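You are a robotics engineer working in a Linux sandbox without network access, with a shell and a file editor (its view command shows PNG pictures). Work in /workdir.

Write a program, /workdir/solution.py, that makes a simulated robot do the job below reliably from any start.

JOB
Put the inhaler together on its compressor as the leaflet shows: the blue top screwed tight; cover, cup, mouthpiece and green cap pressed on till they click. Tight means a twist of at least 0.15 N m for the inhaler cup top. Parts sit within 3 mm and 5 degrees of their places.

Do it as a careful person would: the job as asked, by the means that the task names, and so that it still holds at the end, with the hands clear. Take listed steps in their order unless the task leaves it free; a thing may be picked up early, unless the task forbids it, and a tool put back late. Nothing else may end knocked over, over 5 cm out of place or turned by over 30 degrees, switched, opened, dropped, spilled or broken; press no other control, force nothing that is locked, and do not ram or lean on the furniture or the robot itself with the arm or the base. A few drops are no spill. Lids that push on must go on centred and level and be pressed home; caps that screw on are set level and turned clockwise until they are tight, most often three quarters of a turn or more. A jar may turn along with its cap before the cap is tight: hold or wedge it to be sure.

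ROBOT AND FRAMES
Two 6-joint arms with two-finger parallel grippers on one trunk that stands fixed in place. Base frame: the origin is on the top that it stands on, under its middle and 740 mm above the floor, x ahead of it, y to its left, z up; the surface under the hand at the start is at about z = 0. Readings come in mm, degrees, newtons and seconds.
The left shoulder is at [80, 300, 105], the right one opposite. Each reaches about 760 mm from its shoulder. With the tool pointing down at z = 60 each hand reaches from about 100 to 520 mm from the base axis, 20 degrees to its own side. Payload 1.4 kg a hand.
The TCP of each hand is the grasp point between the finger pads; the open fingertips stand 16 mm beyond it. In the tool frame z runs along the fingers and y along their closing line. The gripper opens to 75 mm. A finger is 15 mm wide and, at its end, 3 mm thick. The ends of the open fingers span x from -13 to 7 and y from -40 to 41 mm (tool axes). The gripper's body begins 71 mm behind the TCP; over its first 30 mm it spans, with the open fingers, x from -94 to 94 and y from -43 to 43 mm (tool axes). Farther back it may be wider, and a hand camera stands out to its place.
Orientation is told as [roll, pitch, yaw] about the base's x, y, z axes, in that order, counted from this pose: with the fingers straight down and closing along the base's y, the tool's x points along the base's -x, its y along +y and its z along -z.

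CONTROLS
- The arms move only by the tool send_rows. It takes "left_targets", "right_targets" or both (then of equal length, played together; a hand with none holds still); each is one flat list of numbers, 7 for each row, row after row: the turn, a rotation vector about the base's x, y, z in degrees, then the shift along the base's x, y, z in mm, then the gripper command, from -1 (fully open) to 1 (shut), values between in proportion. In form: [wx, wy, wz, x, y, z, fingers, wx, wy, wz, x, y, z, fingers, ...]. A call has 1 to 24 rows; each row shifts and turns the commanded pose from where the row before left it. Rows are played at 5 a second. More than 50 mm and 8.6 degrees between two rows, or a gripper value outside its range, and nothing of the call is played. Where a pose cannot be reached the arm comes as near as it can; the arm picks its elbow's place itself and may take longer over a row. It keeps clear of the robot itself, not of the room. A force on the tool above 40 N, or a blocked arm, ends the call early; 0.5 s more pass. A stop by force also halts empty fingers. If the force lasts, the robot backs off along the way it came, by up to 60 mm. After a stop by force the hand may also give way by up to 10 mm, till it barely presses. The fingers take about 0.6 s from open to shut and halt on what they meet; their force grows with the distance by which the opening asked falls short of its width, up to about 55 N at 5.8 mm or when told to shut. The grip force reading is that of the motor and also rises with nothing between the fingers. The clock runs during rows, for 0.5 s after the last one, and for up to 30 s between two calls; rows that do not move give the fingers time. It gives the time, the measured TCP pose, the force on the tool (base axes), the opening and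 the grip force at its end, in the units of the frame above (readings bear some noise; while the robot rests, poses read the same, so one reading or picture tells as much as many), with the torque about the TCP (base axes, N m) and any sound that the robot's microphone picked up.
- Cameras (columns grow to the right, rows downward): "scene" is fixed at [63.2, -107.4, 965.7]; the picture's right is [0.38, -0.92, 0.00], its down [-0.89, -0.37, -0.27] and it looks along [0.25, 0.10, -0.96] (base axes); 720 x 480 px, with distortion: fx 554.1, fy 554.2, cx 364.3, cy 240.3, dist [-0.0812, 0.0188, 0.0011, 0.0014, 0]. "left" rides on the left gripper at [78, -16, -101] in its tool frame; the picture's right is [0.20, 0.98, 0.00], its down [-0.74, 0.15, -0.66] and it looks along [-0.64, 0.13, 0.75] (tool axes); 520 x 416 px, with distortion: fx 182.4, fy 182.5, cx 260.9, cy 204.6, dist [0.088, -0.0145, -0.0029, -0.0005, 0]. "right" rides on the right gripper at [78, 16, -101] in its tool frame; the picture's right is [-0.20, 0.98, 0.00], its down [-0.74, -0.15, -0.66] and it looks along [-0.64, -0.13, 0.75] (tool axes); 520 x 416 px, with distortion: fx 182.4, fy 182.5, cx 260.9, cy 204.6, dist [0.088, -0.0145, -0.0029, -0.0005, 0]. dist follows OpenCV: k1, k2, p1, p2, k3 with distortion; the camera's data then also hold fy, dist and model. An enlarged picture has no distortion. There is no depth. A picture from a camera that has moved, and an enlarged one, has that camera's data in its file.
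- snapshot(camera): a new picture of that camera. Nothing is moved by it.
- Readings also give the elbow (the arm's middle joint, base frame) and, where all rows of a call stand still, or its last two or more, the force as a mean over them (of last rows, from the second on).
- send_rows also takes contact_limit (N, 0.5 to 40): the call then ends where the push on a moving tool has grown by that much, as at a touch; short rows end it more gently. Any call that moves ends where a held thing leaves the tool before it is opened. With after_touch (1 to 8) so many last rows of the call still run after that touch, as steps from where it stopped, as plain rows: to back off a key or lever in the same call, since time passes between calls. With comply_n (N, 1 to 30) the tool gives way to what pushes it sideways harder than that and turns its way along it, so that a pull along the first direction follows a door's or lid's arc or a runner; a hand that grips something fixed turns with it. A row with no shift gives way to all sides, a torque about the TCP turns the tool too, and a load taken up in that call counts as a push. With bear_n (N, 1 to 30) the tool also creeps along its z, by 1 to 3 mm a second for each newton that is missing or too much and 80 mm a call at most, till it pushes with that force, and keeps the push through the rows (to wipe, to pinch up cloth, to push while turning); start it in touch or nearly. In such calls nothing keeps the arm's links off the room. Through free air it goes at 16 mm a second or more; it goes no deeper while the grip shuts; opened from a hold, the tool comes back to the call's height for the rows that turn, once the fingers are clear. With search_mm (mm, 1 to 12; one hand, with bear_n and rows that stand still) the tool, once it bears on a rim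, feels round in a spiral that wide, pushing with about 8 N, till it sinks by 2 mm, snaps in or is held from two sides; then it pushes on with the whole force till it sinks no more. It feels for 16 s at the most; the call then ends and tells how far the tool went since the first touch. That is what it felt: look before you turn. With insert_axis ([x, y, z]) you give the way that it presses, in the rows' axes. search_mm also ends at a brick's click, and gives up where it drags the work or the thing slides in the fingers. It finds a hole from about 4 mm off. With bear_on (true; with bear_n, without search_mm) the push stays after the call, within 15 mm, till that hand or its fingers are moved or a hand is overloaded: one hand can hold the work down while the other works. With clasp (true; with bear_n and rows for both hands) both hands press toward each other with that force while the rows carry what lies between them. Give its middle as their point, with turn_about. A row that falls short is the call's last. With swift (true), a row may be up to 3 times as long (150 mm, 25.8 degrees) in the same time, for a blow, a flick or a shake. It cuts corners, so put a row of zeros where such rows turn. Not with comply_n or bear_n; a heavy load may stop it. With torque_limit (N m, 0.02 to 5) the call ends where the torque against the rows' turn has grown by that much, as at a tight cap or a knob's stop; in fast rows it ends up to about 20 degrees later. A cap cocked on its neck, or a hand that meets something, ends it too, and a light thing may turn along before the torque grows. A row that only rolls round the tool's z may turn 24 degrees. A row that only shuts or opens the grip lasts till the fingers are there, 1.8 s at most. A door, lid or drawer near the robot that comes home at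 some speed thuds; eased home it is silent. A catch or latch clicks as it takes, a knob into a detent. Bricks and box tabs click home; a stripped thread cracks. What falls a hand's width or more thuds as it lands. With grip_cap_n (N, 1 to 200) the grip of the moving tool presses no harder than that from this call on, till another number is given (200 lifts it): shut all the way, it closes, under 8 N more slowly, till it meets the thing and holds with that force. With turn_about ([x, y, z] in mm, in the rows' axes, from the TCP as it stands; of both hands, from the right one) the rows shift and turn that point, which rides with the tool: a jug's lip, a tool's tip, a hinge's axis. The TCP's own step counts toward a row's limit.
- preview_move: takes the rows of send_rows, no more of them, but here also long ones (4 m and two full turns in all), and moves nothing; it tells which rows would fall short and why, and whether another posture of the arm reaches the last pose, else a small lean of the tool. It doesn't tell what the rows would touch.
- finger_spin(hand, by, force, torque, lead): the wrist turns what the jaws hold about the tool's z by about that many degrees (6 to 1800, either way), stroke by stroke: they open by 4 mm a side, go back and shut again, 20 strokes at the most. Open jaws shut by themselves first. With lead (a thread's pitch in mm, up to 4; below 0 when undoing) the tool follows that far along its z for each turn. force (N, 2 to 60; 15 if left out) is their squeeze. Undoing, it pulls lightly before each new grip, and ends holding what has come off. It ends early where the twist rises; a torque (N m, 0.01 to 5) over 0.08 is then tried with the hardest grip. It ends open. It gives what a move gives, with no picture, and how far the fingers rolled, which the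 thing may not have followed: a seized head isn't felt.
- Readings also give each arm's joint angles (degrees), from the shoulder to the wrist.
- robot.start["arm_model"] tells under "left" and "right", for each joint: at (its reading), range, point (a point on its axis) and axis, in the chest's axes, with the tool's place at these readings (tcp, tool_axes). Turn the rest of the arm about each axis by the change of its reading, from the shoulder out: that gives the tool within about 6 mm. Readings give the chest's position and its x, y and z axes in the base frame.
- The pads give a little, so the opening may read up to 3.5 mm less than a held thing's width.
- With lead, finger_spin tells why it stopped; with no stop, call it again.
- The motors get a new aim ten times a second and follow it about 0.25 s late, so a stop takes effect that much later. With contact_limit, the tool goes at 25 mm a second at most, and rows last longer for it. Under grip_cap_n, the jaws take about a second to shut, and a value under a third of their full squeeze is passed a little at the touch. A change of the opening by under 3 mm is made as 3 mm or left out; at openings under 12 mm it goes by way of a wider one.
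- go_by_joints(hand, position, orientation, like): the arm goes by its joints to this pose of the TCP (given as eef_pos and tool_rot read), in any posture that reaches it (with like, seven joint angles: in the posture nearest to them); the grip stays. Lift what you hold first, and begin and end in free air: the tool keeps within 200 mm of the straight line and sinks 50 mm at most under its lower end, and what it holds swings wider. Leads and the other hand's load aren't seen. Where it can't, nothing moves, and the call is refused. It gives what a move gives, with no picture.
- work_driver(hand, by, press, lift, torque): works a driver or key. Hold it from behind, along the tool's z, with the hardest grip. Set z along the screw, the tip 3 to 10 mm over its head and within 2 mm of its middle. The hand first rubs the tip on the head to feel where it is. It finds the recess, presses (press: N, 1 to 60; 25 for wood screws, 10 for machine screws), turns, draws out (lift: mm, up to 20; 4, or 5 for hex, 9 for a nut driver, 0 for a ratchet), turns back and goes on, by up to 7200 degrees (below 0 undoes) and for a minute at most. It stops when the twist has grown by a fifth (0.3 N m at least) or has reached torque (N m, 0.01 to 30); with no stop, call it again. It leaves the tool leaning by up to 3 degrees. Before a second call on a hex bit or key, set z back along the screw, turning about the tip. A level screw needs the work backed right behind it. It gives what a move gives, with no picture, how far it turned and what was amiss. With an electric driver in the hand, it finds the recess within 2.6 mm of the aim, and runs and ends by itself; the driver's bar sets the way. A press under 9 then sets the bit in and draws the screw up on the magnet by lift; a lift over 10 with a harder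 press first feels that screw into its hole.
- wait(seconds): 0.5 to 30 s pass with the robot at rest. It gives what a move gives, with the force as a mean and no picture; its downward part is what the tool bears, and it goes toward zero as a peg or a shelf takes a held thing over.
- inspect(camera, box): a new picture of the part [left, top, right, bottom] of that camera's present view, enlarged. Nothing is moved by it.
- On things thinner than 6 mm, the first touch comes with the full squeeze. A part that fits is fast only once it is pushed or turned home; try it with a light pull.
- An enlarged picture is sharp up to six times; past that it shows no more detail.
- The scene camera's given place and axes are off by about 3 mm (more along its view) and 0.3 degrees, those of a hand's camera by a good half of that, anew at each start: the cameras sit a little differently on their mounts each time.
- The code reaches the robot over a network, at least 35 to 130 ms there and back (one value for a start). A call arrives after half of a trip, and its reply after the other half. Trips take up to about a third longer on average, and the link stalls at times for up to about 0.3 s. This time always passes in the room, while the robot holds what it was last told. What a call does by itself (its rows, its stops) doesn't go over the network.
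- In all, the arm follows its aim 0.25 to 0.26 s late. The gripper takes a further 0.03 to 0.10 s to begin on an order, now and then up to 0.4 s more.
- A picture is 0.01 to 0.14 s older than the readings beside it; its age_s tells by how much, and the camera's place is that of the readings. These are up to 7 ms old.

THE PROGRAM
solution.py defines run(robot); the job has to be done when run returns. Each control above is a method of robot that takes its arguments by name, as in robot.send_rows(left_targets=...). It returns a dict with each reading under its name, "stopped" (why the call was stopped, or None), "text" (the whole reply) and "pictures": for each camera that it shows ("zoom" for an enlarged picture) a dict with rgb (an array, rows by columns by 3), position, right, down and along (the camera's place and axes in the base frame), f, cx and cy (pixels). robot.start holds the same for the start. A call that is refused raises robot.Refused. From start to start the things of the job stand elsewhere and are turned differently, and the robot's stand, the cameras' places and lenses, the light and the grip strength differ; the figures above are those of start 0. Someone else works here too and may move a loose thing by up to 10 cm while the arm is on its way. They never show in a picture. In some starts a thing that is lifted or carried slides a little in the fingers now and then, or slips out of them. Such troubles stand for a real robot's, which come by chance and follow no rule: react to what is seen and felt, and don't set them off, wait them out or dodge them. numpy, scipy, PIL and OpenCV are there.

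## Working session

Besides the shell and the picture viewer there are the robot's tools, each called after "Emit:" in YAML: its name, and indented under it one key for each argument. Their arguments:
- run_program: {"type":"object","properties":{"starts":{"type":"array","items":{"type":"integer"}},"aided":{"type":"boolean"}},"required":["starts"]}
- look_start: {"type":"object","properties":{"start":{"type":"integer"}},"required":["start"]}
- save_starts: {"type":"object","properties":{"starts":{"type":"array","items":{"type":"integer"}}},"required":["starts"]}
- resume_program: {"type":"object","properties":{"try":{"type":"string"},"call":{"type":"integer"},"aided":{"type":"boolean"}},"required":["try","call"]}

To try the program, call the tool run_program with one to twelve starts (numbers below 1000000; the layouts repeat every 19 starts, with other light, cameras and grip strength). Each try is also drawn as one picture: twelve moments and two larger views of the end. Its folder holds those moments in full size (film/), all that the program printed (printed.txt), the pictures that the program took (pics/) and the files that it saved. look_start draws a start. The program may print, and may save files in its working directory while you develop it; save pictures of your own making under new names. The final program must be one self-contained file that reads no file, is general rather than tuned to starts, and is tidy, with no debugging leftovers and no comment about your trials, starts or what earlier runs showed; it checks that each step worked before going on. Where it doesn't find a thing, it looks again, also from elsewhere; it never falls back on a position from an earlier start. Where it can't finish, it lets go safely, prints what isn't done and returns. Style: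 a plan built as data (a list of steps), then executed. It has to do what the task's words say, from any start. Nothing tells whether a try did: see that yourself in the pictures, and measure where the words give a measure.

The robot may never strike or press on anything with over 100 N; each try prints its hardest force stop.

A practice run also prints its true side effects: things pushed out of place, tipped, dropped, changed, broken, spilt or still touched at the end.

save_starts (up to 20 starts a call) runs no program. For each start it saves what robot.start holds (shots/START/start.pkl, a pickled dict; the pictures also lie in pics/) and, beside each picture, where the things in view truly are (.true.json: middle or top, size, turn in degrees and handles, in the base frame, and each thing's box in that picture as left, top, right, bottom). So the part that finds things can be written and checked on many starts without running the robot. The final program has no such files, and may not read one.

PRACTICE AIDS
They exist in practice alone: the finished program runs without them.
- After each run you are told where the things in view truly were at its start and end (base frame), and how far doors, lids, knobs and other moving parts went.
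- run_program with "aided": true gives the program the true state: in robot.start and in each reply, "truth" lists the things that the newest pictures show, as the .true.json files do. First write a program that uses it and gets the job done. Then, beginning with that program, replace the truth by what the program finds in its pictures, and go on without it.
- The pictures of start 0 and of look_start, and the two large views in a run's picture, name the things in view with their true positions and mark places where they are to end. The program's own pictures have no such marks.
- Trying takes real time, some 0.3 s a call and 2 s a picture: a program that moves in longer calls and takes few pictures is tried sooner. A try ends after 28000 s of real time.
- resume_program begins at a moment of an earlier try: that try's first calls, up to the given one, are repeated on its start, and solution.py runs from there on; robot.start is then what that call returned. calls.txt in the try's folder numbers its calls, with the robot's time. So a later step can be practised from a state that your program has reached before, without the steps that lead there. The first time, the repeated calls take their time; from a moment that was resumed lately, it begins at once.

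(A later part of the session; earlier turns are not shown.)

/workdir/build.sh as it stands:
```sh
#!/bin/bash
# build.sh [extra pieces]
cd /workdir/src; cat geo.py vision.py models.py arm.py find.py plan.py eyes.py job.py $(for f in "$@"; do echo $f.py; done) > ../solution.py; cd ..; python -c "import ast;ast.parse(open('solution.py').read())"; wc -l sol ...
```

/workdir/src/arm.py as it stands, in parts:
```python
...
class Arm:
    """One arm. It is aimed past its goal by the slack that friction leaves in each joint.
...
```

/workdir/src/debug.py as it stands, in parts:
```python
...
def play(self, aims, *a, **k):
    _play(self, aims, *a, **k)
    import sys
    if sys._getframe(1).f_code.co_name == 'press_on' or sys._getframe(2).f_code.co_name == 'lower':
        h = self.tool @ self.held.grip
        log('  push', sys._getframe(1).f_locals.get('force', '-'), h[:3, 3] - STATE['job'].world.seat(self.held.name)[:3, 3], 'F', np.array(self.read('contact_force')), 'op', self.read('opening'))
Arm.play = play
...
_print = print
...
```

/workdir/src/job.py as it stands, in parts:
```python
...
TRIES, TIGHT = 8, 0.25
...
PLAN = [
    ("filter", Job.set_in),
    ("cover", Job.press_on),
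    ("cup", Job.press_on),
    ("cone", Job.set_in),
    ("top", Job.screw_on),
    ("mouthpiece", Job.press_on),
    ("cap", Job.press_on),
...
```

```bash
cd /workdir && for s in 38 28 24; do echo "== $s"; awk '/DONE top/{f=1} /DONE mouth/{f=0} f' runs/018_start$s/log.txt | grep -E "plan|seat mouth|push -|SETB" | awk '/seat mouthpiece miss/{l=$0; next} {if(l!="")print l; l=""; print}' | sed 's/mouthpiece/mp/g' | cut -c1-130; done | head -100
```

```text
== 38
[ 624.8] plan mp left via [414.6  18.9 141. ] tilt 0 w 28.9 alpha 50 h 39 q [ 62  45  67  37 130  49] [ 25  23  71  60  44 -52] 8.
[ 684.4] seat mp miss [-0.4  0.9 21. ] tilt 0.3 yaw 90.4 ERR 1.8 1.2 -0.1 truetilt 1
[ 695.0]   push - [-0.4 -1.3 13.6] F [ 5.4 -2.5  3.2] op 27.9
[ 696.6]   push - [-0.1  1.  19.2] F [-6.4  1.5 -4. ] op 27.9
[ 707.8] seat mp miss [ 0.4  0.3 18.3] tilt 0.1 yaw 90.0 ERR 2.5 1.1 -0.8 truetilt 0
[ 710.8]   push - [ 0.7 -0.8 12.7] F [ 6.2 -2.7  3.4] op 27.9
[ 712.6]   push - [-1.  -0.4 19.3] F [-6.4  1.9 -3.9] op 27.9
[ 723.8] seat mp miss [ 0.3  0.6 19.8] tilt 0.2 yaw 90.1 ERR 2.1 1.0 -0.2 truetilt 1
[ 726.7]   push - [ 0.1 -0.4 15. ] F [ 3.8 -1.   2.7] op 27.9
[ 728.5]   push - [ 0.1  1.2 19.3] F [-6.1  2.4 -2.8] op 27.9
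[ 728.5] SETBACK the mp doesn't go onto its seat
[ 729.7] plan mp left via [414.6  18.9 141. ] tilt 0 w 28.9 alpha 50 h 39 q [ 25  23  67  63  45 -51] [ 25  22  73  58  44 -51] 2.
[ 742.2] seat mp miss [-0.3 -1.7 21.2] tilt 0.2 yaw 89.9 ERR 1.3 0.6 0.1 truetilt 1
[ 745.4]   push - [-0.8 -2.3 12.5] F [ 6.  -0.8  3.8] op 27.9
[ 747.6]   push - [ 0.2 -3.8  9.3] F [-0.3  2.   6. ] op 27.9
[ 751.2] onseat mp 0.59 [ 0.3 -0.5 10.2] tilt 0.7 yaw 90.0 ov185 mp true [418.0, 35.0, 174.0] yaw 179.0 tilt 1 z [150.0, 197.0]
[ 751.2] plan mp left via [414.6  18.9 141. ] tilt 0 w 28.9 alpha 40 h 44 q [ 32  17  76  51  71 -19] [ 29  29  59  71  54 -52] 4.
[ 760.2] onseat mp 0.50 [ 0.3 -0.6 10.1] tilt 0.7 yaw 89.7 ov189 mp true [418.0, 35.0, 174.0] yaw 179.0 tilt 1 z [150.0, 197.0]
[ 801.1] seat mp miss [-2.   3.2 16.8] tilt 0.9 yaw 60.2 ERR 1.2 1.3 0.6 truetilt 1
[ 808.2]   push - [ 0.1  1.9 15.6] F [ 5.2 -1.8  5. ] op 27.0
[ 809.8]   push - [ 0.1  1.6 20.4] F [-6.6  3.1 -4.5] op 27.0
[ 842.9] seat mp miss [ 1.5  0.9 19.4] tilt 0.2 yaw 60.1 ERR 1.4 0.7 0.3 truetilt 1
[ 854.1]   push - [ 0.3 -1.2 12.3] F [ 6.5 -2.8  4.6] op 27.0
[ 856.3]   push - [ 2.1  0.  11.2] F [ 5.1 -3.7  5.5] op 27.0
[ 860.0] onseat mp 0.61 [ 0.5  0.1 11.5] tilt 2.1 yaw 60.3 ov224 mp true [427.0, 33.0, 175.0] yaw 150.0 tilt 3 z [151.0, 199.0]
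[ 860.0] plan mp left final w 28.9 alpha 70 h 12 q [ 56  29  75  63 158  81] [ 40  -3 129 -15  98   6] 0.7s
[ 870.2] onseat mp 0.52 [ 0.2 -0.4 11.9] tilt 2.4 yaw 60.3 ov228 mp true [427.0, 33.0, 175.0] yaw 150.0 tilt 3 z [151.0, 199.0]
[ 909.2] seat mp miss [ 0.6 -2.5 20.1] tilt 3.1 yaw 0.3 ERR 1.2 1.3 0.9 truetilt 4
[ 920.0]   push - [ 2.8 -4.1 16.3] F [-1.2  0.1  3.7] op 27.9
[ 921.8]   push - [ 0.8 -1.1 19.8] F [ 0.2  0.  -3.1] op 27.9
[ 947.5] seat mp miss [ 0.4 -0.8 18.7] tilt 0.7 yaw -0.3 ERR 0.8 1.4 -0.2 truetilt 2
[ 958.2]   push - [ 1.1 -2.1 14.3] F [-2.8  2.5  5.2] op 27.9
[ 959.8]   push - [-1.1  2.5 19.4] F [ 0.7  0.4 -3.4] op 27.9
[ 968.2] seat mp miss [ 3.2 -2.  21.6] tilt 0.5 yaw -0.5 ERR 1.0 1.2 0.6 truetilt 1
[ 971.2]   push - [ 2.6 -2.2 15.8] F [-3.8  3.8  6.1] op 27.9
[ 972.8]   push - [ 3.3 -0.9 20.4] F [-1.7  1.9 -2.4] op 27.9
[ 972.8] SETBACK the mp doesn't go onto its seat
[ 976.1] plan mp left final w 28.9 alpha 70 h 12 q [ 40  -5 118  -3  98   7] [ 40  -2 127 -15  98   7] 0.4s
[ 991.7] seat mp miss [-3.   1.1 20.7] tilt 0.2 yaw -0.3 ERR 0.9 1.1 0.6 truetilt 1
[ 994.7]   push - [-0.8 -0.8 12.2] F [0.4 0.  2.4] op 27.9
[ 996.9]   push - [-0. -1. 11.] F [-2.3  2.5  5.6] op 27.9
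[1009.4] onseat mp 0.43 [0.1 0.2 0.5] tilt 1.0 yaw -5.1 ov279 mp true [436.0, 15.0, 164.0] yaw 83.0 tilt 2 z [140.0, 189.0]
[1009.4] SETBACK the mp isn't home
[1015.0] plan mp left final w 28.9 alpha 30 h 34 q [ 40  27  61  66 106  34] [ 41  30  56  70 108  40] 0.8s
[1019.8] onseat mp 0.51 [ 0.4 -0.3  0.1] tilt 1.6 yaw -6.1 ov283 mp true [436.0, 15.0, 164.0] yaw 83.0 tilt 2 z [140.0, 189.0]
[1059.4] seat mp miss [-2.4 -0.1 -0.4] tilt 1.9 yaw -0.1 ERR -2.6 0.4 -2.0 truetilt 2
[1068.5] SETBACK the compressor isn't where it was
[1085.2] plan mp left final w 28.9 alpha 30 h 34 q [-110  -17  112   72   90    0] [ 41  26  63  70 111  43] 0.6s
[1127.9] seat mp miss [-2.2 -0.2 28. ] tilt 0.9 yaw 0.0 ERR 0.9 -0.5 -0.1 truetilt 1
[1138.6]   push - [-0.8 -1.2 12.1] F [ 5.  -4.3  3.8] op 28.1
[1140.6]   push - [ 1.3  0.9 10.6] F [ 3.1 -4.9  6.1] op 28.1
[1154.5] onseat mp 0.50 [ 0.1 -0.1 -0. ] tilt 0.1 yaw 0.1 ov320 mp true [430.0, 25.0, 164.0] yaw 92.0 tilt 0 z [141.0, 187.0]
== 28
[ 774.2] plan mp left final w 22.0 alpha 90 h 47 q [ 59  57  42  72  96 -51] [  3 -18 150 -43  31   1] 5.7s
[ 836.0] seat mp miss [ 1.2 -1.3 22.4] tilt 1.6 yaw -0.2 ERR -0.6 -0.9 0.8 truetilt 2
[ 846.6]   push - [ 0.3 -1.1 12.5] F [-0.5  1.1  3. ] op 20.5
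[ 848.4]   push - [-0.7 -0.9 19.7] F [-0.2  0.5 -2.8] op 20.5
[ 860.4] seat mp miss [ 2.1 -0.3 22.4] tilt 2.1 yaw -0.4 ERR -0.2 -0.4 1.0 truetilt 2
[ 867.6]   push - [ 0.4 -1.1 12.7] F [-0.8  0.9  3.9] op 20.5
[ 869.4]   push - [ 0.2  1.2 19.6] F [ 0.1  0.  -2.9] op 20.5
[ 891.5] seat mp miss [ 0.7 -1.6 20.6] tilt 0.3 yaw -1.1 ERR 0.6 -0.4 1.6 truetilt 1
[ 897.2]   push - [ 0.4 -1.2 13.4] F [-1.6  0.7  3.6] op 20.5
[ 899.0]   push - [-0.2  0.5 20.2] F [ 0.5  0.9 -2.6] op 20.5
[ 899.0] SETBACK the mp doesn't go onto its seat
[ 900.2] plan mp left final w 22.0 alpha 90 h 47 q [  3 -21 147 -35  33   0] [  3 -18 150 -42  33   0] 2.2s
[ 925.1] seat mp miss [ 2.5 -1.9 22.2] tilt 1.3 yaw 0.2 ERR -0.4 -0.5 1.6 truetilt 1
[ 932.4]   push - [ 1.9 -2.7 16.9] F [-0.9  0.3  3.9] op 20.5
[ 934.3]   push - [ 1.1 -1.4 18.9] F [-0.3 -0.7 -2.8] op 20.5
[ 962.1] seat mp miss [ 0.1  0.3 21.8] tilt 1.1 yaw -0.6 ERR -0.7 -0.7 1.1 truetilt 1
[ 970.4]   push - [-1.   0.6 12.7] F [-0.5 -1.2  2.5] op 20.5
[ 972.2]   push - [-0.6  2.5 20. ] F [ 0.3  0.  -3.8] op 20.5
[ 987.5] seat mp miss [ 1.9 -0.7 17.7] tilt 0.4 yaw -1.7 ERR -0.5 -0.6 0.6 truetilt 1
[ 995.7]   push - [ 4.2  1.3 16.8] F [-1.3  0.5  4.4] op 20.5
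[ 997.5]   push - [ 1.3 -0.1 20. ] F [ 0.3  1.3 -3.3] op 20.5
[ 997.5] SETBACK the mp doesn't go onto its seat
[ 998.6] plan mp left final w 22.0 alpha 90 h 47 q [  3 -20 147 -36  33   0] [  3 -18 150 -42  32   0] 2.4s
[1028.0] seat mp miss [ 0.6 -1.  12.5] tilt 2.2 yaw 0.5 ERR -0.1 -0.4 0.7 truetilt 3
[1032.5]   push - [-0.3 -0.2 12.9] F [-0.7  0.7  3.2] op 20.5
[1034.3]   push - [-1.7 -1.6 22.5] F [-0.6  0.1 -2.8] op 20.5
[1059.3] seat mp miss [ 0.9 -0.5 12.4] tilt 3.4 yaw 1.3 ERR 0.0 0.1 0.3 truetilt 4
[1070.5]   push - [ 0.6  0.1 12.3] F [-1.  -0.8  3.6] op 20.5
[1072.6]   push - [ 1.5 -1.5 11.4] F [-1.4  0.1  4.7] op 20.5
[1085.0] onseat mp 0.49 [0.2 0.1 0.9] tilt 3.4 yaw 0.6 ov399 mp true [401.0, 143.0, 165.0] yaw 103.0 tilt 4 z [140.0, 189.0]
== 24
[ 659.4] plan mp right via [362.4  15.1 141. ] tilt 0 w 28.9 alpha -60 h 10 q [29 28 94 28 88 11] [22 32 84 65 29 90] 9.0s
[ 720.6] seat mp miss [-0.9  1.4 19.8] tilt 0.2 yaw 30.2 ERR -0.6 0.3 -0.3 truetilt 0
[ 729.8]   push - [ 1.6  0.  13.8] F [ 0.7 -1.4  2.5] op 28.4
[ 731.4]   push - [-0.9  1.2 19.2] F [-1.5 -0.9 -2.3] op 28.4
[ 764.0] seat mp miss [-0.1  1.1 15.7] tilt 1.1 yaw 30.0 ERR -0.2 0.3 -0.2 truetilt 1
[ 774.8]   push - [ 0.9  1.3 14.2] F [ 0.9 -1.   2.9] op 28.1
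[ 776.4]   push - [ 1.4  0.8 20.9] F [-1.4 -1.1 -2.1] op 28.1
[ 804.4] seat mp miss [-0.7  0.9 16.7] tilt 0.7 yaw 30.2 ERR -0.1 -0.4 -0.3 truetilt 1
[ 815.2]   push - [ 1.3 -0.  13. ] F [ 0.  -1.2  3. ] op 28.1
[ 817.0]   push - [-0.1  0.9 19. ] F [-1.9 -0.5 -2.1] op 28.1
[ 817.0] SETBACK the mp doesn't go onto its seat
[ 822.8] plan mp right via [362.4  15.1 141. ] tilt 0 w 28.9 alpha -60 h 10 q [22 32 76 75 28 89] [22 33 84 65 28 89] 1.6s
[ 833.9] seat mp miss [-0.8  1.8 18.2] tilt 1.0 yaw 29.8 ERR 1.3 -0.4 -0.6 truetilt 1
[ 837.1]   push - [ 0.2  1.3 13.3] F [-0.4 -1.7  3. ] op 28.1
[ 838.9]   push - [-1.5  1.6 17.2] F [-0.4 -0.4 -2.1] op 28.1
```

```bash
cd /workdir && awk '/DONE top/{f=1} /DONE mouth/{f=0} f' runs/018_start26/log.txt | grep -E "plan|recognise|SETB" | sed 's/mouthpiece/mp/g' | cut -c1-150 | head -24;  awk '/DONE top/{f=1} /DONE mouth/{f=0} f' runs/018_start26/log.txt | grep -E "plan" | sed 's/mouthpiece/mp/g' | cut -c1-150 | tail -4
```

```text
[ 551.9] plan mp left via [230.  112.8  22.4] tilt 90 w 28.9 alpha 130 h 0 q [ 63  28  98  18 103  24] [ 29  -9 139  34  54 -52] 6.3s
[ 563.4]  recognise mp 0.68 [ 303.4 -150.6   22.4] tilt 90 dir -37 1.0s ov122 mp true [316.0, -134.0, 21.0] yaw 50.0 tilt 90 z [2.0, 39.0]
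[ 586.0] plan mp left via [203.8  16.2  22.4] tilt 90 w 28.9 alpha 130 h 0 q [ 30  -9 139  33  54 -50] [ 62  -7 141   9  97  18] 7.2s
[ 591.8]  recognise mp 0.78 [231.3  90.4  21.5] tilt 90 dir -89 1.6s ov127 mp true [252.0, 91.0, 20.0] yaw 1.0 tilt 90 z [2.0, 38.0]
[ 612.9] plan mp left via [ 220.  -157.2   22.4] tilt 90 w 28.9 alpha 130 h 0 q [ 62  -7 141   9  97  18] [ 64  29  95  22  70 -16] 3.5s
[ 617.8]  recognise mp 0.79 [219.6   1.7  22.7] tilt 90 dir -45 0.9s ov132 mp true [233.0, 17.0, 20.0] yaw 45.0 tilt 90 z [2.0, 38.0]
[ 638.5] plan mp left via [213.8  73.8  22.4] tilt 90 w 28.9 alpha 110 h 2 q [ 67  45  62  57  78 -19] [ 57   3 123  55 111 104] 2.7s
[ 643.7]  recognise mp 0.70 [ 220.  -180.6   21.9] tilt 91 dir -90 0.9s ov137 mp true [240.0, -177.0, 20.0] yaw 0.0 tilt 90 z [2.0, 38.0]
[ 674.6] plan mp left via [213.8 -73.8  22.4] tilt 90 w 28.9 alpha 110 h 2 q [ 56   3 123  56 111 104] [64 23 99 40 92 21] 4.0s
[ 680.4]  recognise mp 0.82 [233.7  91.1  22. ] tilt 91 dir 45 0.9s ov142 mp true [221.0, 105.0, 20.0] yaw 135.0 tilt 90 z [2.0, 38.0]
[ 702.7] SETBACK no good hold on the mp
[ 707.4] plan mp left via [ 220.  -157.2   22.4] tilt 90 w 28.9 alpha 130 h 0 q [ 68  11 122  10 100  22] [ 64  29  96  22  70 -17] 3.0s
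[ 712.9]  recognise mp 0.74 [230.4 -90.4  22.6] tilt 90 dir -45 1.0s ov147 mp true [244.0, -76.0, 20.0] yaw 45.0 tilt 90 z [2.0, 38.0]
[ 737.5] plan mp left via [213.8  73.8  22.4] tilt 90 w 28.9 alpha 110 h 2 q [ 67  45  62  57  78 -19] [ 57   3 123  55 111 104] 2.4s
[ 742.6]  recognise mp 0.69 [ 219.8 -181.6   21.9] tilt 91 dir -90 0.9s ov152 mp true [240.0, -179.0, 20.0] yaw 0.0 tilt 90 z [2.0, 38.0]
[ 769.7] plan mp left via [213.8 -73.8  22.4] tilt 90 w 28.9 alpha 110 h 2 q [ 56   3 123  56 111 104] [64 23 99 41 92 21] 5.1s
[ 775.3]  recognise mp 0.78 [229.8  90.5  22.2] tilt 91 dir 45 1.1s ov157 mp true [218.0, 105.0, 20.0] yaw 135.0 tilt 90 z [2.0, 38.0]
[ 801.4] plan mp left via [ 220.  -157.1   22.4] tilt 90 w 28.9 alpha 130 h 0 q [ 68  11 122  10 101  22] [ 64  29  96  21  70 -17] 2.9s
[ 806.8]  recognise mp 0.74 [229.4 -88.5  22.8] tilt 90 dir -45 1.0s ov162 mp true [243.0, -74.0, 20.0] yaw 45.0 tilt 90 z [2.0, 38.0]
[ 828.9] plan mp left via [213.8  73.8  22.4] tilt 90 w 28.9 alpha 110 h 2 q [ 67  45  63  57  78 -19] [ 57   3 123  55 111 104] 2.6s
[ 834.1]  recognise mp 0.67 [ 220.1 -180.3   21.9] tilt 91 dir -90 0.9s ov167 mp true [240.0, -176.0, 20.0] yaw 0.0 tilt 90 z [2.0, 38.0]
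[ 859.1] SETBACK no good hold on the mp
[ 861.7] plan mp left via [213.8 -73.8  22.4] tilt 90 w 28.9 alpha 110 h 2 q [ 56   3 123  56 111 104] [64 23 99 40 92 21] 4.1s
[ 867.7]  recognise mp 0.82 [233.6  91.5  22. ] tilt 91 dir 45 1.0s ov172 mp true [221.0, 105.0, 20.0] yaw 135.0 tilt 90 z [2.0, 38.0]
[1504.3] plan mp left via [213.8  73.8  22.4] tilt 90 w 28.9 alpha 110 h 2 q [ 67  45  62  57  78 -19] [ 57   3 122  56 111 104] 2.6s
[1534.7] plan mp left via [ 220.  -157.1   22.4] tilt 90 w 28.9 alpha 110 h 2 q [ 56   3 123  56 111 103] [ 67  45  64  57  78 -19] 4.4s
[1540.7] plan mp left via [381.8   0.2 141. ] tilt 0 w 28.9 alpha -60 h 12 q [ 43  16 110  66  60 -90] [  64   26   95   49  149 -103] 4.2s
[1625.3] plan mp left final w 28.9 alpha 40 h 36 q [ 34  20  71  63  60 -44] [ 50  22  71  63 121  47] 0.4s
```

```bash
cd /workdir && f(){ grep -E "plan|^.{9}seat|push -|SETB|onseat" | awk '/ seat .* miss/{l=$0; n++; next} {if(l!="")print l, "(" n ")"; l=""; n=0; print}' | cut -c1-125; }; awk '/DONE filter/{exit} 1' runs/018_start28/log.txt | f | head -32; awk '/DONE cup/{f=1} /DONE cone/{f=0} f' runs/018_start21/log.txt | f; awk -F'[][]' '$2+0>1014 && $2+0<1080' runs/018_start38/log.txt | grep -vE "above" | cut -c1-150 | head -24
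```

```text
[  12.3] plan filter left final w 18.6 alpha -20 h 28 q [ 72  30  93  66 108 -61] [  49   25   85   66  110 -102] 2.6s
[  72.3] seat filter miss [ 2.9 -1.1 13.7] tilt 0.6  ERR -0.4 -0.5 -0.7 truetilt 1 (5)
[  80.0]   push - [ 2.5 -1.   8.1] F [ 0.2 -0.2  3.8] op 17.8
[  81.6]   push - [ 0.9  2.3 14.6] F [-3.1  5.  -1.3] op 17.8
[  99.6] seat filter miss [ 2.9 -0.3 13.5] tilt 0.6  ERR -0.1 -0.3 -0.9 truetilt 1 (5)
[ 108.4]   push - [-0.2  0.8  6.6] F [-2.1 -0.3  2.8] op 17.8
[ 110.2]   push - [-1.1  0.3 14.9] F [-2.6  4.2 -2.5] op 17.8
[ 131.5] seat filter miss [ 2.7 -0.3 15.5] tilt 0.6  ERR -0.6 0.3 -0.9 truetilt 1 (5)
[ 137.0]   push - [0.4 1.8 6.6] F [-0.6 -1.4  4. ] op 17.8
[ 138.8]   push - [-2.  -0.2 13.3] F [-2.7  3.2 -1.8] op 17.8
[ 138.8] SETBACK the filter doesn't go onto its seat
[ 142.1] plan filter left final w 18.6 alpha -20 h 28 q [  49   24   76   75  110 -102] [  49   24   85   65  110 -102] 0.5s
[ 169.5] seat filter miss [ 1.3 -1.2 16.1] tilt 0.4  ERR -0.5 -0.0 -1.3 truetilt 1 (5)
[ 176.2]   push - [ 0.  -2.1  8.4] F [ 0.8 -0.6  3.7] op 17.8
[ 177.8]   push - [-2.2 -0.6 13.8] F [-3.7  4.  -2.9] op 17.8
[ 202.9] seat filter miss [ 2.6  0.2 16.7] tilt 0.3  ERR -1.0 0.0 -0.7 truetilt 1 (5)
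[ 213.1]   push - [ 1.7 -0.   8.1] F [-0.4 -0.6  5. ] op 17.8
[ 214.7]   push - [-0.6  2.6 12.3] F [-2.8  3.7 -1.6] op 17.8
[ 230.4] seat filter miss [ 3.2 -1.5 16.5] tilt 0.2  ERR -0.3 0.1 -0.9 truetilt 0 (5)
[ 238.2]   push - [ 3.  -1.7  8.2] F [ 1.6 -0.7  5. ] op 17.8
[ 239.8]   push - [ 0.3 -0.3 13.6] F [-2.8  4.3 -0.9] op 17.8
[ 239.8] SETBACK the filter doesn't go onto its seat
[ 243.2] plan filter left final w 18.6 alpha -20 h 28 q [  49   24   75   75  110 -102] [  49   24   85   65  110 -102] 0.5s
[ 268.3] seat filter miss [ 1.2  1.4 11. ] tilt 0.3  ERR -0.2 0.3 -0.4 truetilt 1 (5)
[ 274.7]   push - [-1.7  0.7  4.8] F [ 2.2 -1.4  0.7] op 17.8
[ 276.5]   push - [-0.7  1.9  1.5] F [ 0.4 -1.9  3.2] op 17.8
[ 280.2] onseat filter 0.64 [-0.   0.1 -0. ] tilt 1.8 yaw 0.0 ov120 filter true [403.0, 57.0, 87.0] yaw 171.0 tilt 0 z [76.0,
[ 263.8] plan cone left final w 12.0 alpha 30 h 49 q [ 43  39  67  65 119  73] [ 13  11  88  65  65 -54] 0.6s
[ 321.6] seat cone miss [-1.  -0.5 34.6] tilt 0.2  ERR 0.8 0.4 -2.4 truetilt 3 (5)
[ 330.2]   push - [-2.1 -0.2 29.2] F [3.8 0.6 4.8] op 10.9
[ 332.0]   push - [ 0.8  0.8 36. ] F [-6.  -0.5 -3.8] op 10.9
[ 332.0] seat cone miss [-0.6  0.3 36.5] tilt 0.0  ERR 1.2 0.5 -2.5 truetilt 3 (1)
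[ 335.3]   push - [-2.3  0.3 29.6] F [ 3.1 -0.1  4.9] op 10.9
[ 336.9]   push - [-0.5  1.  36.7] F [-5.4  0.9 -4.8] op 10.9
[ 360.9] seat cone miss [-1.6 -0.7 33.5] tilt 0.4  ERR 1.1 0.7 -2.5 truetilt 3 (5)
[ 370.5]   push - [-1.6  0.3 29.2] F [ 4.4 -0.9  4.9] op 10.9
[ 372.4]   push - [-1.1  1.3 35.6] F [-4.7  0.3 -3.5] op 10.9
[ 372.4] SETBACK the cone doesn't go onto its seat
[ 373.6] plan cone left final w 12.0 alpha 30 h 49 q [ 12  13  78  74  64 -55] [ 14   8  93  58  70 -38] 0.2s
[ 404.2] seat cone miss [ 0.6 -1.7 35. ] tilt 0.2  ERR 1.5 0.4 -3.0 truetilt 3 (5)
[ 407.4]   push - [ 1.6  0.1 23.9] F [ 5.4 -1.1  2.9] op 10.9
[ 410.0]   push - [ 1.6 -1.9  0.8] F [ 5.3 -0.8  3.3] op 10.9
[ 413.9] onseat cone 0.32 [ 0.2 -0.5 -1.3] tilt 0.1 yaw -0.0 ov137 cone true [406.0, 176.0, 115.0] yaw 40.0 tilt 0 z [92.0, 1
[1015.0] plan mouthpiece left final w 28.9 alpha 30 h 34 q [ 40  27  61  66 106  34] [ 41  30  56  70 108  40] 0.8s
[1019.8]   wide l ok sup 0.66 n 198 [-0.2  4.4 -0.4] [ 0.7 -0.2  0. ] err [  0.6   0.7   0.6  -1.6   0.7  -3.  -11.9   1.3   6.8] ov280
[1019.8]   close l ok sup 0.52 n 161 [-0.1  0.4 -0.4] [-0.   0.2  0.1] err [  0.7   0.7   0.6  -1.6   0.8  -3.  -11.8   1.3   6.9] ov281 ov282
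[1019.8] onseat mouthpiece 0.51 [ 0.4 -0.3  0.1] tilt 1.6 yaw -6.1 ov283 mouthpiece true [436.0, 15.0, 164.0] yaw 83.0 tilt 2 z [140.0, 189.0]
[1025.7]   atpick [-0.6  0.2  0.2] F [ 1.6 -1.5  1.8]
[1030.2]   grip mouthpiece sup 0.49/0.50 n 239 [ 0.8  1.2 -0.8] [-0.4 -0.4  0.1] op 28.1 21.2 ov284
[1032.6]   wide l ok sup 0.53 n 153 [-2.  -0.9  0.8] [-0.1 -0.3 -0.4] err [  0.5   0.7   0.7  -1.7   0.8  -2.8 -11.4   0.9   7.4] ov285
[1032.6]   grip mouthpiece sup 0.52/0.52 n 216 [-0.4 -0.1  0.2] [ 0.1 -1.  -0.2] op 28.1 20.8 
[1032.6]   close l ok sup 0.36 n 180 [-3.1  0.7  1.7] [0.1 0.4 0.4] err [  0.5   0.9   0.7  -2.2   0.8  -3.1 -11.4   1.2   7. ] ov286 ov287
[1032.6] seat mouthpiece miss [-3.2 -0.3  0.5] tilt 3.2 yaw 0.1 ERR -4.1 -0.7 -0.5 truetilt 3
[1041.7]   wide l ok sup 0.50 n 153 [ 1.5  0.3 -1.2] [-0.1 -0.6 -0.2] err [  0.5   0.8   0.8  -2.    0.7  -3.  -11.1   0.7   7.5] ov288
[1041.7]   grip mouthpiece sup 0.51/0.51 n 220 [-0.1  0.   0. ] [-0.  -0.2 -0.1] op 28.1 21.1 
[1041.7]   close l ok sup 0.34 n 181 [-1.5  0.6  0.5] [0.2 0.4 0.3] err [  0.5   0.9   0.7  -2.2   0.7  -3.2 -11.1   0.9   7.2] ov289 ov290
[1041.7] seat mouthpiece miss [-2.4 -0.1 -0.2] tilt 3.1 yaw 0.1 ERR -2.2 0.2 -1.2 truetilt 3
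[1050.6]   wide l ok sup 0.52 n 152 [ 1.4 -0.6 -0.8] [-0.2 -0.5 -0.3] err [  0.4   0.9   0.8  -2.1   0.6  -3.  -10.9   0.6   7.6] ov291
[1050.6]   grip mouthpiece sup 0.51/0.51 n 220 [-0.  -0.   0.1] [0. 0. 0.] op 28.1 20.9 
[1050.6]   close l ok sup 0.34 n 182 [-1.3  0.3  0.5] [0.1 0.2 0.3] err [  0.4   0.9   0.8  -2.2   0.6  -3.3 -10.9   0.7   7.4] ov292 ov293
[1050.6] seat mouthpiece miss [-2.5 -0.2 -0.1] tilt 2.9 yaw -0.0 ERR -2.4 0.1 -1.0 truetilt 3
[1059.4]   wide l ok sup 0.52 n 153 [ 1.4 -0.6 -1.2] [-0.2 -0.5 -0.3] err [  0.4   0.9   0.8  -2.1   0.6  -3.1 -10.8   0.5   7.8] ov294
[1059.4]   grip mouthpiece sup 0.50/0.50 n 220 [ 0.  0. -0.] [0.  0.1 0. ] op 28.1 20.9 
[1059.4]   close l ok sup 0.36 n 183 [-1.1  0.3  0.4] [0.1 0.1 0.3] err [  0.4   0.9   0.8  -2.2   0.5  -3.3 -10.6   0.6   7.5] ov295 ov296
[1059.4] seat mouthpiece miss [-2.4 -0.1 -0.4] tilt 1.9 yaw -0.1 ERR -2.6 0.4 -2.0 truetilt 2
[1068.5]   wide l FAIL sup 0.36 n 158 [ 1.1  4.5 -0. ] [ 0.5 -0.4  0.2] err [  0.4   0.9   0.8  -2.2   0.5  -3.3 -10.6   0.6   7.5] ov297
[1068.5]   wide l ok sup 0.40 n 153 [-2.1  4.2  0.7] [ 0.9 -1.3  0.6] err [ 0.1  1.1  0.7 -2.3 -1.2 -3.6 -7.4 -0.4  8.9] ov298
```

```bash
cd /workdir
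cat >> src/debug.py <<'E'
TRACE = open('trace.txt', 'w')
_play2 = Arm.play
def play2(self, aims, *a, **k):
    import sys
    who = '/'.join(sys._getframe(i).f_code.co_name for i in (1, 2, 3)); q0 = self.q
    try: _play2(self, aims, *a, **k)
    finally:
        f = lambda v: ' '.join(f'{x:6.2f}' for x in v)
        odd = [l for l in STATE['text'].split(chr(10)) if not any(l.startswith(p) for p in ('t:', 'left_', 'right_', 'chest', 'truth', 'heard'))]
        _print(f"{self.rig.readings['t']:6.1f} {self.hand[0]} {who[:28]:28s} lag {f(self.q - self.aim)} | moved {f(self.q - q0)} | slack {f(self.slack)} droop {f(self.droop)}", *odd, file=TRACE, flush=True)
Arm.play = play2
E
sed -i "s/if sys._getframe(1).f_code.co_name == 'press_on' or sys._getframe(2).f_code.co_name == 'lower':/if sys._getframe(2).f_code.co_name == 'press_on' or sys._getframe(3).f_code.co_name == 'lower':/; s/sys._getframe(1).f_locals.get('force', '-')/sys._getframe(2).f_locals.get('force', '-')/" src/debug.py
cat > src/two.py <<'E'
PLAN[:] = PLAN[:2]; TRIES = 1
E
./build.sh debug two && timeout 500 python tools/fake.py 3 2>&1 | tail -3; head -3 /tmp/fake3/trace.txt
```

```text
2110 solution.py
The inhaler is put together.
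layout 3: 82 s, 35 calls, real 5 s
   4.7 l play2/follow/go              lag  -0.00   0.00   0.00   0.00   0.00   0.00 | moved -55.54 -39.58  34.26  -5.37   0.75  -0.53 | slack   0.00   0.00   0.00   0.00   0.00   0.00 droop   0.00   0.00   0.00   0.00   0.00   0.00 
   9.4 r play2/follow/go              lag  -0.00  -0.00   0.00  -0.00   0.00  -0.00 | moved -55.49 -40.41  37.01  -7.79   0.65  -0.59 | slack   0.00   0.00   0.00   0.00   0.00   0.00 droop   0.00   0.00   0.00   0.00   0.00   0.00 
  14.3 l play2/follow/go              lag   0.00   0.00   0.00   0.00  -0.00   0.00 | moved  79.82  18.64   7.13  -8.70 -18.58  68.45 | slack  -0.00   0.00  -0.00   0.00   0.00   0.00 droop  -0.00   0.00   0.00   0.00   0.00   0.00 
```

Emit:
run_program:
  starts: [22,28]

```text
start 22: the program ran to its end; ended at 179 s after 134 calls; force stops 0; side effects: none; picture: runs/019_start22/film.png
truly, at the start (base frame, mm): inhaler compressor middle [339.0, -90.0, 49.0], turned -90.0 degrees; felt air filter middle [226.0, 105.0, 19.0], turned -16.0 degrees; mist jet cone middle [437.0, -48.0, 31.0], turned 152.0 degrees; air filter cover middle [225.0, -162.0, 21.0], turned -70.0 degrees; inhaler medicine cup middle [216.0, -48.0, 27.0], turned -64.0 degrees; inhaler cup top middle [437.0, -353.0, 29.0], turned 173.0 degrees; inhaler mouthpiece middle [442.0, -280.0, 20.0], turned 113.0 degrees; air valve cap middle [116.0, 164.0, 7.0], turned 158.0 degrees; blue work board middle [339.0, -90.0, 11.0], turned -90.0 degrees; inhaler leaflet middle [602.0, -31.0, 133.0], turned -88.0 degrees
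truly, at the end (base frame, mm): inhaler compressor middle [339.0, -90.0, 49.0], turned -90.0 degrees; felt air filter middle [340.0, -43.0, 89.0], turned 128.0 degrees; mist jet cone middle [437.0, -48.0, 31.0], turned 152.0 degrees; air filter cover middle [175.0, 59.0, 13.0], turned 172.0 degrees; inhaler medicine cup middle [212.0, -50.0, 27.0], turned -156.0 degrees; inhaler cup top middle [437.0, -353.0, 29.0], turned 173.0 degrees; inhaler mouthpiece middle [442.0, -280.0, 21.0], turned 110.0 degrees; air valve cap middle [116.0, 164.0, 7.0], turned 158.0 degrees; blue work board middle [339.0, -90.0, 11.0], turned -90.0 degrees
Stopped: the cover could not be fitted.
Not fitted: cover

start 28: the program ran to its end; ended at 207 s after 170 calls; force stops 0; side effects: none; picture: runs/019_start28/film.png
truly, at the start (base frame, mm): inhaler compressor middle [392.0, 101.0, 49.0], turned 104.0 degrees; felt air filter middle [248.0, 14.0, 19.0], turned -174.0 degrees; mist jet cone middle [392.0, 243.0, 31.0], turned -22.0 degrees; air filter cover middle [220.0, 273.0, 21.0], turned 173.0 degrees; inhaler medicine cup middle [216.0, 79.0, 27.0], turned -87.0 degrees; inhaler cup top middle [363.0, -171.0, 26.0], turned 144.0 degrees; inhaler mouthpiece middle [393.0, -82.0, 20.0], turned -20.0 degrees; air valve cap middle [206.0, 372.0, 12.0], turned 65.0 degrees; blue work board middle [339.0, 110.0, 11.0], turned -90.0 degrees; inhaler leaflet middle [604.0, 57.0, 133.0], turned -87.0 degrees
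truly, at the end (base frame, mm): inhaler compressor middle [392.0, 101.0, 49.0], turned 104.0 degrees; mist jet cone middle [392.0, 243.0, 31.0], turned -22.0 degrees; air filter cover middle [403.0, 56.0, 89.0], turned 8.0 degrees; inhaler medicine cup middle [213.0, 80.0, 27.0], turned 151.0 degrees; inhaler cup top middle [363.0, -171.0, 26.0], turned 144.0 degrees; inhaler mouthpiece middle [393.0, -82.0, 21.0], turned -23.0 degrees; air valve cap middle [206.0, 372.0, 12.0], turned 65.0 degrees
truly, parts that move: left sliding door slides from 0 (shut) to 519 (open) mm: 519 at the start, 519 to 519 on the way, 519 at the end
The inhaler is put together.
```

```bash
cd /workdir && sed 's/play2\///; s/| slack.*droop[ 0-9.-]*//' runs/019_start22/trace.txt | cut -c1-230 | sed -n '3,66p' | awk '{$1=$1};1'; tail -1 runs/019_start22/trace.txt | cut -c135-
```

```text
23.2 r follow/go lag -0.47 -0.28 0.94 -0.86 0.47 -0.70 | moved 10.17 0.67 -0.22 0.15 -0.69 0.07 right joints allow a turn about the tool's z of: [130.0, -130.0]
28.3 l follow/go lag -0.33 -0.46 -0.44 0.31 0.87 -0.68 | moved 84.89 19.00 7.39 -9.18 -18.80 68.30 left joints allow a turn about the tool's z of: [200.0, -40.0]
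31.3 l follow/go lag -0.30 -0.57 -0.71 0.32 0.81 -0.71 | moved 1.58 4.30 5.10 -8.41 -2.85 -1.71 left joints allow a turn about the tool's z of: [200.0, -50.0]
32.4 l trim/g lag 0.03 -0.00 0.15 -0.18 0.45 0.05 | moved 0.01 -0.10 0.03 0.63 0.01 0.09 left joints allow a turn about the tool's z of: [200.0, -50.0]
33.6 l trim/g lag -0.00 0.10 0.12 0.23 0.29 -0.03 | moved -0.03 -0.01 -0.00 -0.33 -0.14 0.01 left joints allow a turn about the tool's z of: [200.0, -50.0]
35.7 l fingers/take lag -0.00 0.19 0.03 0.10 0.08 -0.10 | moved -0.02 0.08 -0.10 0.12 0.04 -0.06 left joints allow a turn about the tool's z of: [200.0, -50.0]
36.5 l fingers/take lag -0.00 0.18 0.01 0.12 0.08 -0.10 | moved 0.00 -0.01 -0.01 0.02 0.00 0.00 left joints allow a turn about the tool's z of: [200.0, -50.0]
38.4 l follow/go lag 0.01 0.94 0.73 -0.42 0.04 0.04 | moved -0.02 -2.21 -3.78 6.25 -0.00 0.07 left joints allow a turn about the tool's z of: [200.0, -50.0]
52.3 l follow/go lag -0.39 -1.25 1.13 -0.65 -0.89 0.58 | moved 35.86 24.62 -48.92 12.79 38.66 -173.24 left joints allow a turn about the tool's z of: [10.0, -70.0]
54.7 l follow/go lag 0.50 -1.04 -0.28 0.10 0.62 0.54 | moved -0.28 -0.10 1.61 -2.13 -0.79 -0.68 left joints allow a turn about the tool's z of: [10.0, -110.0]
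55.8 l trim/g lag 0.06 0.01 0.28 -0.39 -0.51 -0.11 | moved 0.03 -0.05 0.11 0.22 -0.02 -0.08 left joints allow a turn about the tool's z of: [10.0, -90.0]
57.0 l trim/g lag -0.01 0.12 0.05 0.09 -0.58 0.04 | moved -0.04 0.06 -0.11 0.07 0.00 0.06 left joints allow a turn about the tool's z of: [10.0, -100.0]
58.1 l trim/g lag 0.03 0.06 0.16 0.00 -0.48 -0.03 | moved 0.00 0.00 0.00 0.00 0.00 0.00 left joints allow a turn about the tool's z of: [10.0, -100.0]
59.3 l trim/g lag 0.04 0.08 0.13 0.01 -0.48 -0.02 | moved 0.01 0.02 -0.04 0.01 0.00 0.01 left joints allow a turn about the tool's z of: [10.0, -100.0]
60.4 l trim/g lag 0.02 0.04 0.20 -0.03 -0.50 -0.03 | moved -0.01 -0.02 0.04 -0.01 -0.00 -0.01 left joints allow a turn about the tool's z of: [10.0, -100.0]
62.6 l follow/go lag 0.30 -0.21 -0.36 0.18 0.58 -0.35 | moved -0.43 -0.33 0.91 -0.65 -0.14 0.35 left joints allow a turn about the tool's z of: [10.0, -230.0]
63.8 l trim/g lag 0.04 -0.03 0.28 -0.35 0.34 -0.16 | moved 0.02 -0.09 0.09 0.13 -0.27 -0.14 left joints allow a turn about the tool's z of: [10.0, -230.0]
65.9 l follow/go lag -0.21 0.49 -0.42 -0.58 -0.73 -0.01 | moved 0.24 -0.44 0.56 0.17 -0.06 -0.02 left joints allow a turn about the tool's z of: [10.0, -230.0]
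67.1 l trim/g lag -0.05 0.07 0.19 -0.13 -0.66 0.05 | moved -0.07 0.01 -0.02 -0.51 0.16 0.08 left joints allow a turn about the tool's z of: [10.0, -230.0]
68.2 l trim/g lag 0.07 0.08 0.14 -0.36 -0.52 -0.09 | moved 0.05 0.02 -0.06 0.33 -0.02 -0.07 left joints allow a turn about the tool's z of: [10.0, -230.0]
69.4 l trim/g lag -0.03 0.07 0.23 -0.17 -0.65 0.02 | moved -0.05 0.01 0.02 0.29 -0.01 0.04 left joints allow a turn about the tool's z of: [10.0, -100.0]
70.5 l trim/g lag 0.03 0.06 0.19 0.22 -0.39 -0.08 | moved 0.01 0.00 -0.02 -0.24 0.14 -0.06 left joints allow a turn about the tool's z of: [10.0, -110.0]
71.7 l trim/g lag 0.02 0.06 0.21 -0.10 -0.43 -0.03 | moved 0.00 0.00 0.00 0.00 0.00 0.00 left joints allow a turn about the tool's z of: [10.0, -100.0]
73.8 l follow/go lag -0.06 0.47 -0.35 -0.47 0.58 0.01 | moved -0.09 -0.42 0.49 0.34 -0.41 -0.02 left joints allow a turn about the tool's z of: [10.0, -230.0]
75.0 l trim/g lag 0.03 0.15 0.06 0.50 0.23 0.12 | moved 0.01 0.09 -0.16 -0.10 -0.26 0.15 left joints allow a turn about the tool's z of: [10.0, -230.0]
76.1 l trim/g lag 0.03 0.03 0.29 -0.10 -0.39 -0.13 | moved 0.01 -0.03 0.07 -0.46 -0.02 -0.10 left joints allow a turn about the tool's z of: [10.0, -230.0]
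77.3 l trim/g lag -0.03 0.12 0.09 -0.18 -0.42 -0.06 | moved -0.04 0.06 -0.14 0.46 0.01 -0.03 left joints allow a turn about the tool's z of: [10.0, -100.0]
79.4 l follow/go lag 0.03 0.58 -0.52 -0.03 -0.76 0.51 | moved 0.04 -0.38 0.42 0.10 -0.08 -0.09 left joints allow a turn about the tool's z of: [10.0, -230.0]
80.6 l trim/g lag 0.04 0.10 0.18 -0.06 -0.41 0.10 | moved 0.03 0.04 -0.04 0.01 0.10 0.13 left joints allow a turn about the tool's z of: [10.0, -230.0]
81.7 l trim/g lag -0.08 0.03 0.24 -0.11 -0.48 -0.13 | moved -0.10 -0.03 0.02 -0.02 -0.01 -0.10 left joints allow a turn about the tool's z of: [10.0, -230.0]
83.9 l follow/lower lag 0.02 -0.86 -1.30 1.62 -0.45 0.15 | moved 0.06 0.10 1.69 -1.41 0.21 0.17 left joints allow a turn about the tool's z of: [10.0, -230.0]
85.6 l follow/lower lag -0.01 -0.86 0.86 -0.54 0.52 0.59 | moved -0.03 -0.04 -1.97 1.73 -0.18 -0.11 left joints allow a turn about the tool's z of: [10.0, -90.0]
87.6 l follow/go lag -0.01 0.46 0.63 -0.35 -0.10 0.02 | moved 0.03 -0.49 0.44 0.79 -0.08 0.04 left joints allow a turn about the tool's z of: [10.0, -90.0]
88.7 l trim/g lag -0.01 0.14 0.09 0.31 -0.12 -0.05 | moved -0.02 0.08 -0.13 -0.62 -0.09 -0.02 left joints allow a turn about the tool's z of: [10.0, -100.0]
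90.9 l follow/go lag -0.05 0.61 -0.90 0.60 -0.14 0.08 | moved -0.02 -0.34 0.41 -0.20 -0.16 0.06 left joints allow a turn about the tool's z of: [10.0, -230.0]
92.0 l trim/g lag 0.07 -0.01 0.31 -0.40 0.11 -0.10 | moved 0.05 -0.07 0.13 0.20 0.08 -0.07 left joints allow a turn about the tool's z of: [10.0, -100.0]
94.2 l follow/go lag 0.05 0.59 -0.49 0.35 -0.08 0.12 | moved 0.08 -0.38 0.98 -0.54 -0.11 0.12 left joints allow a turn about the tool's z of: [10.0, -230.0]
95.4 l trim/g lag 0.02 0.00 0.33 -0.42 -0.42 -0.10 | moved 0.00 -0.06 0.14 -0.01 0.02 -0.07 left joints allow a turn about the tool's z of: [10.0, -230.0]
96.5 l trim/g lag -0.01 0.06 0.19 -0.04 -0.43 -0.06 | moved -0.03 -0.00 0.00 -0.01 -0.00 -0.03 left joints allow a turn about the tool's z of: [10.0, -230.0]
98.5 l follow/go lag 0.03 0.51 -0.32 -0.47 0.57 0.03 | moved 0.02 -0.41 0.53 0.32 -0.14 0.05 left joints allow a turn about the tool's z of: [10.0, -230.0]
99.7 l trim/g lag 0.01 0.18 0.04 0.27 -0.03 0.06 | moved -0.01 0.12 -0.17 -0.32 -0.01 0.08 left joints allow a turn about the tool's z of: [10.0, -230.0]
100.8 l trim/g lag -0.02 0.09 0.14 -0.07 -0.04 -0.07 | moved -0.03 0.03 -0.08 0.34 -0.02 -0.05 left joints allow a turn about the tool's z of: [10.0, -100.0]
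102.0 l trim/g lag 0.04 -0.07 0.43 0.09 0.09 -0.06 | moved 0.03 -0.13 0.22 -0.31 0.04 -0.04 left joints allow a turn about the tool's z of: [10.0, -230.0]
103.9 l follow/go lag -0.05 0.57 -0.40 -0.25 0.45 -0.01 | moved -0.02 -0.38 0.42 0.50 -0.20 -0.00 left joints allow a turn about the tool's z of: [10.0, -230.0]
105.1 l trim/g lag -0.03 0.16 0.09 0.44 0.06 0.04 | moved -0.05 0.10 -0.14 -0.24 0.02 0.07 left joints allow a turn about the tool's z of: [10.0, -230.0]
106.2 l trim/g lag 0.03 -0.02 0.28 0.13 0.19 -0.08 | moved 0.01 -0.08 0.05 -0.21 -0.28 -0.06 left joints allow a turn about the tool's z of: [10.0, -230.0]
107.4 l trim/g lag 0.00 0.16 0.12 -0.04 -0.33 0.04 | moved -0.01 0.10 -0.10 0.30 0.08 0.07 left joints allow a turn about the tool's z of: [10.0, -100.0]
108.5 l trim/g lag 0.07 -0.04 0.37 0.02 0.01 -0.06 | moved 0.05 -0.10 0.14 -0.36 0.01 -0.03 left joints allow a turn about the tool's z of: [10.0, -230.0]
109.7 l trim/g lag -0.04 0.05 0.27 -0.12 -0.44 -0.10 | moved -0.06 -0.01 0.04 0.25 -0.02 -0.08 left joints allow a turn about the tool's z of: [10.0, -100.0]
111.6 l follow/lower lag -0.19 -0.85 -0.33 0.63 -0.73 0.10 | moved 0.29 0.12 2.49 -2.41 0.16 0.14 left joints allow a turn about the tool's z of: [10.0, -230.0]
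113.2 l follow/lower lag 0.29 -0.91 -0.51 0.81 -0.64 0.56 | moved -0.28 -0.04 0.19 -0.20 0.09 -0.09 left joints allow a turn about the tool's z of: [10.0, -230.0]
114.5 l fingers/let_go lag 0.02 0.02 0.16 0.03 -0.12 -0.05 | moved -0.00 -0.04 -0.07 0.04 -0.12 -0.02 left joints allow a turn about the tool's z of: [10.0, -230.0]
116.9 l follow/go lag -0.37 -0.56 1.21 -0.79 -0.65 -0.65 | moved 1.89 0.06 -8.67 9.37 0.05 1.93 left joints allow a turn about the tool's z of: [10.0, -40.0]
127.6 l follow/go lag -0.35 -0.99 -0.32 0.52 -0.70 -0.53 | moved 12.97 6.65 1.31 -19.52 7.59 159.53 left joints allow a turn about the tool's z of: [180.0, -60.0]
130.8 l follow/go lag 0.39 -1.25 -0.65 0.45 0.40 0.30 | moved -3.37 2.79 1.55 -6.39 -2.05 -3.36 left joints allow a turn about the tool's z of: [170.0, -60.0]
131.9 l trim/g lag 0.07 -0.08 0.20 -0.42 -0.32 -0.04 | moved 0.05 -0.06 -0.05 0.26 0.11 0.01 left joints allow a turn about the tool's z of: [170.0, -60.0]
133.1 l trim/g lag -0.00 -0.09 0.37 -0.13 -0.53 -0.18 | moved -0.02 -0.07 0.12 0.37 -0.07 -0.13 left joints allow a turn about the tool's z of: [170.0, -60.0]
134.2 l trim/g lag 0.04 0.06 0.14 0.34 -0.36 0.07 | moved 0.02 0.08 -0.11 -0.18 0.09 0.12 left joints allow a turn about the tool's z of: [170.0, -60.0]
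136.4 l fingers/take lag -0.00 -0.11 0.40 -0.18 -0.08 -0.10 | moved -0.02 -0.09 0.14 -0.14 -0.07 -0.05 left joints allow a turn about the tool's z of: [170.0, -60.0]
137.1 l fingers/take lag 0.00 -0.09 0.35 -0.16 -0.08 -0.10 | moved 0.00 0.03 -0.04 0.02 0.00 0.00 left joints allow a turn about the tool's z of: [170.0, -60.0]
139.1 l follow/go lag 0.13 1.25 0.81 -0.46 -0.00 0.00 | moved 0.11 0.02 -5.18 5.52 0.01 0.05 left joints allow a turn about the tool's z of: [170.0, -60.0]
142.9 l follow/go lag 1.17 0.76 -0.62 -2.29 -1.55 0.08 | moved -17.72 -13.83 7.04 2.95 -1.19 -2.77 left joints allow a turn about the tool's z of: [170.0, -70.0]
146.4 l follow/go lag 0.80 0.51 -0.81 -1.06 -4.74 1.41 | moved 3.07 -5.16 11.50 -11.37 5.78 -0.09 left joints allow a turn about the tool's z of: [170.0, -70.0]
149.4 l follow/go lag 0.11 -1.14 0.99 -0.58 -0.07 0.03 | moved 0.03 0.10 -7.35 7.07 -0.00 0.02 left joints allow a turn about the tool's z of: [170.0, -70.0]
 | slack   0.47   0.87   0.75   0.56   0.71   0.53 droop   0.11  -0.04   0.19  -0.07  -0.01   0.07 left joints allow a turn about the tool's z of: [130.0, -130.0]
```

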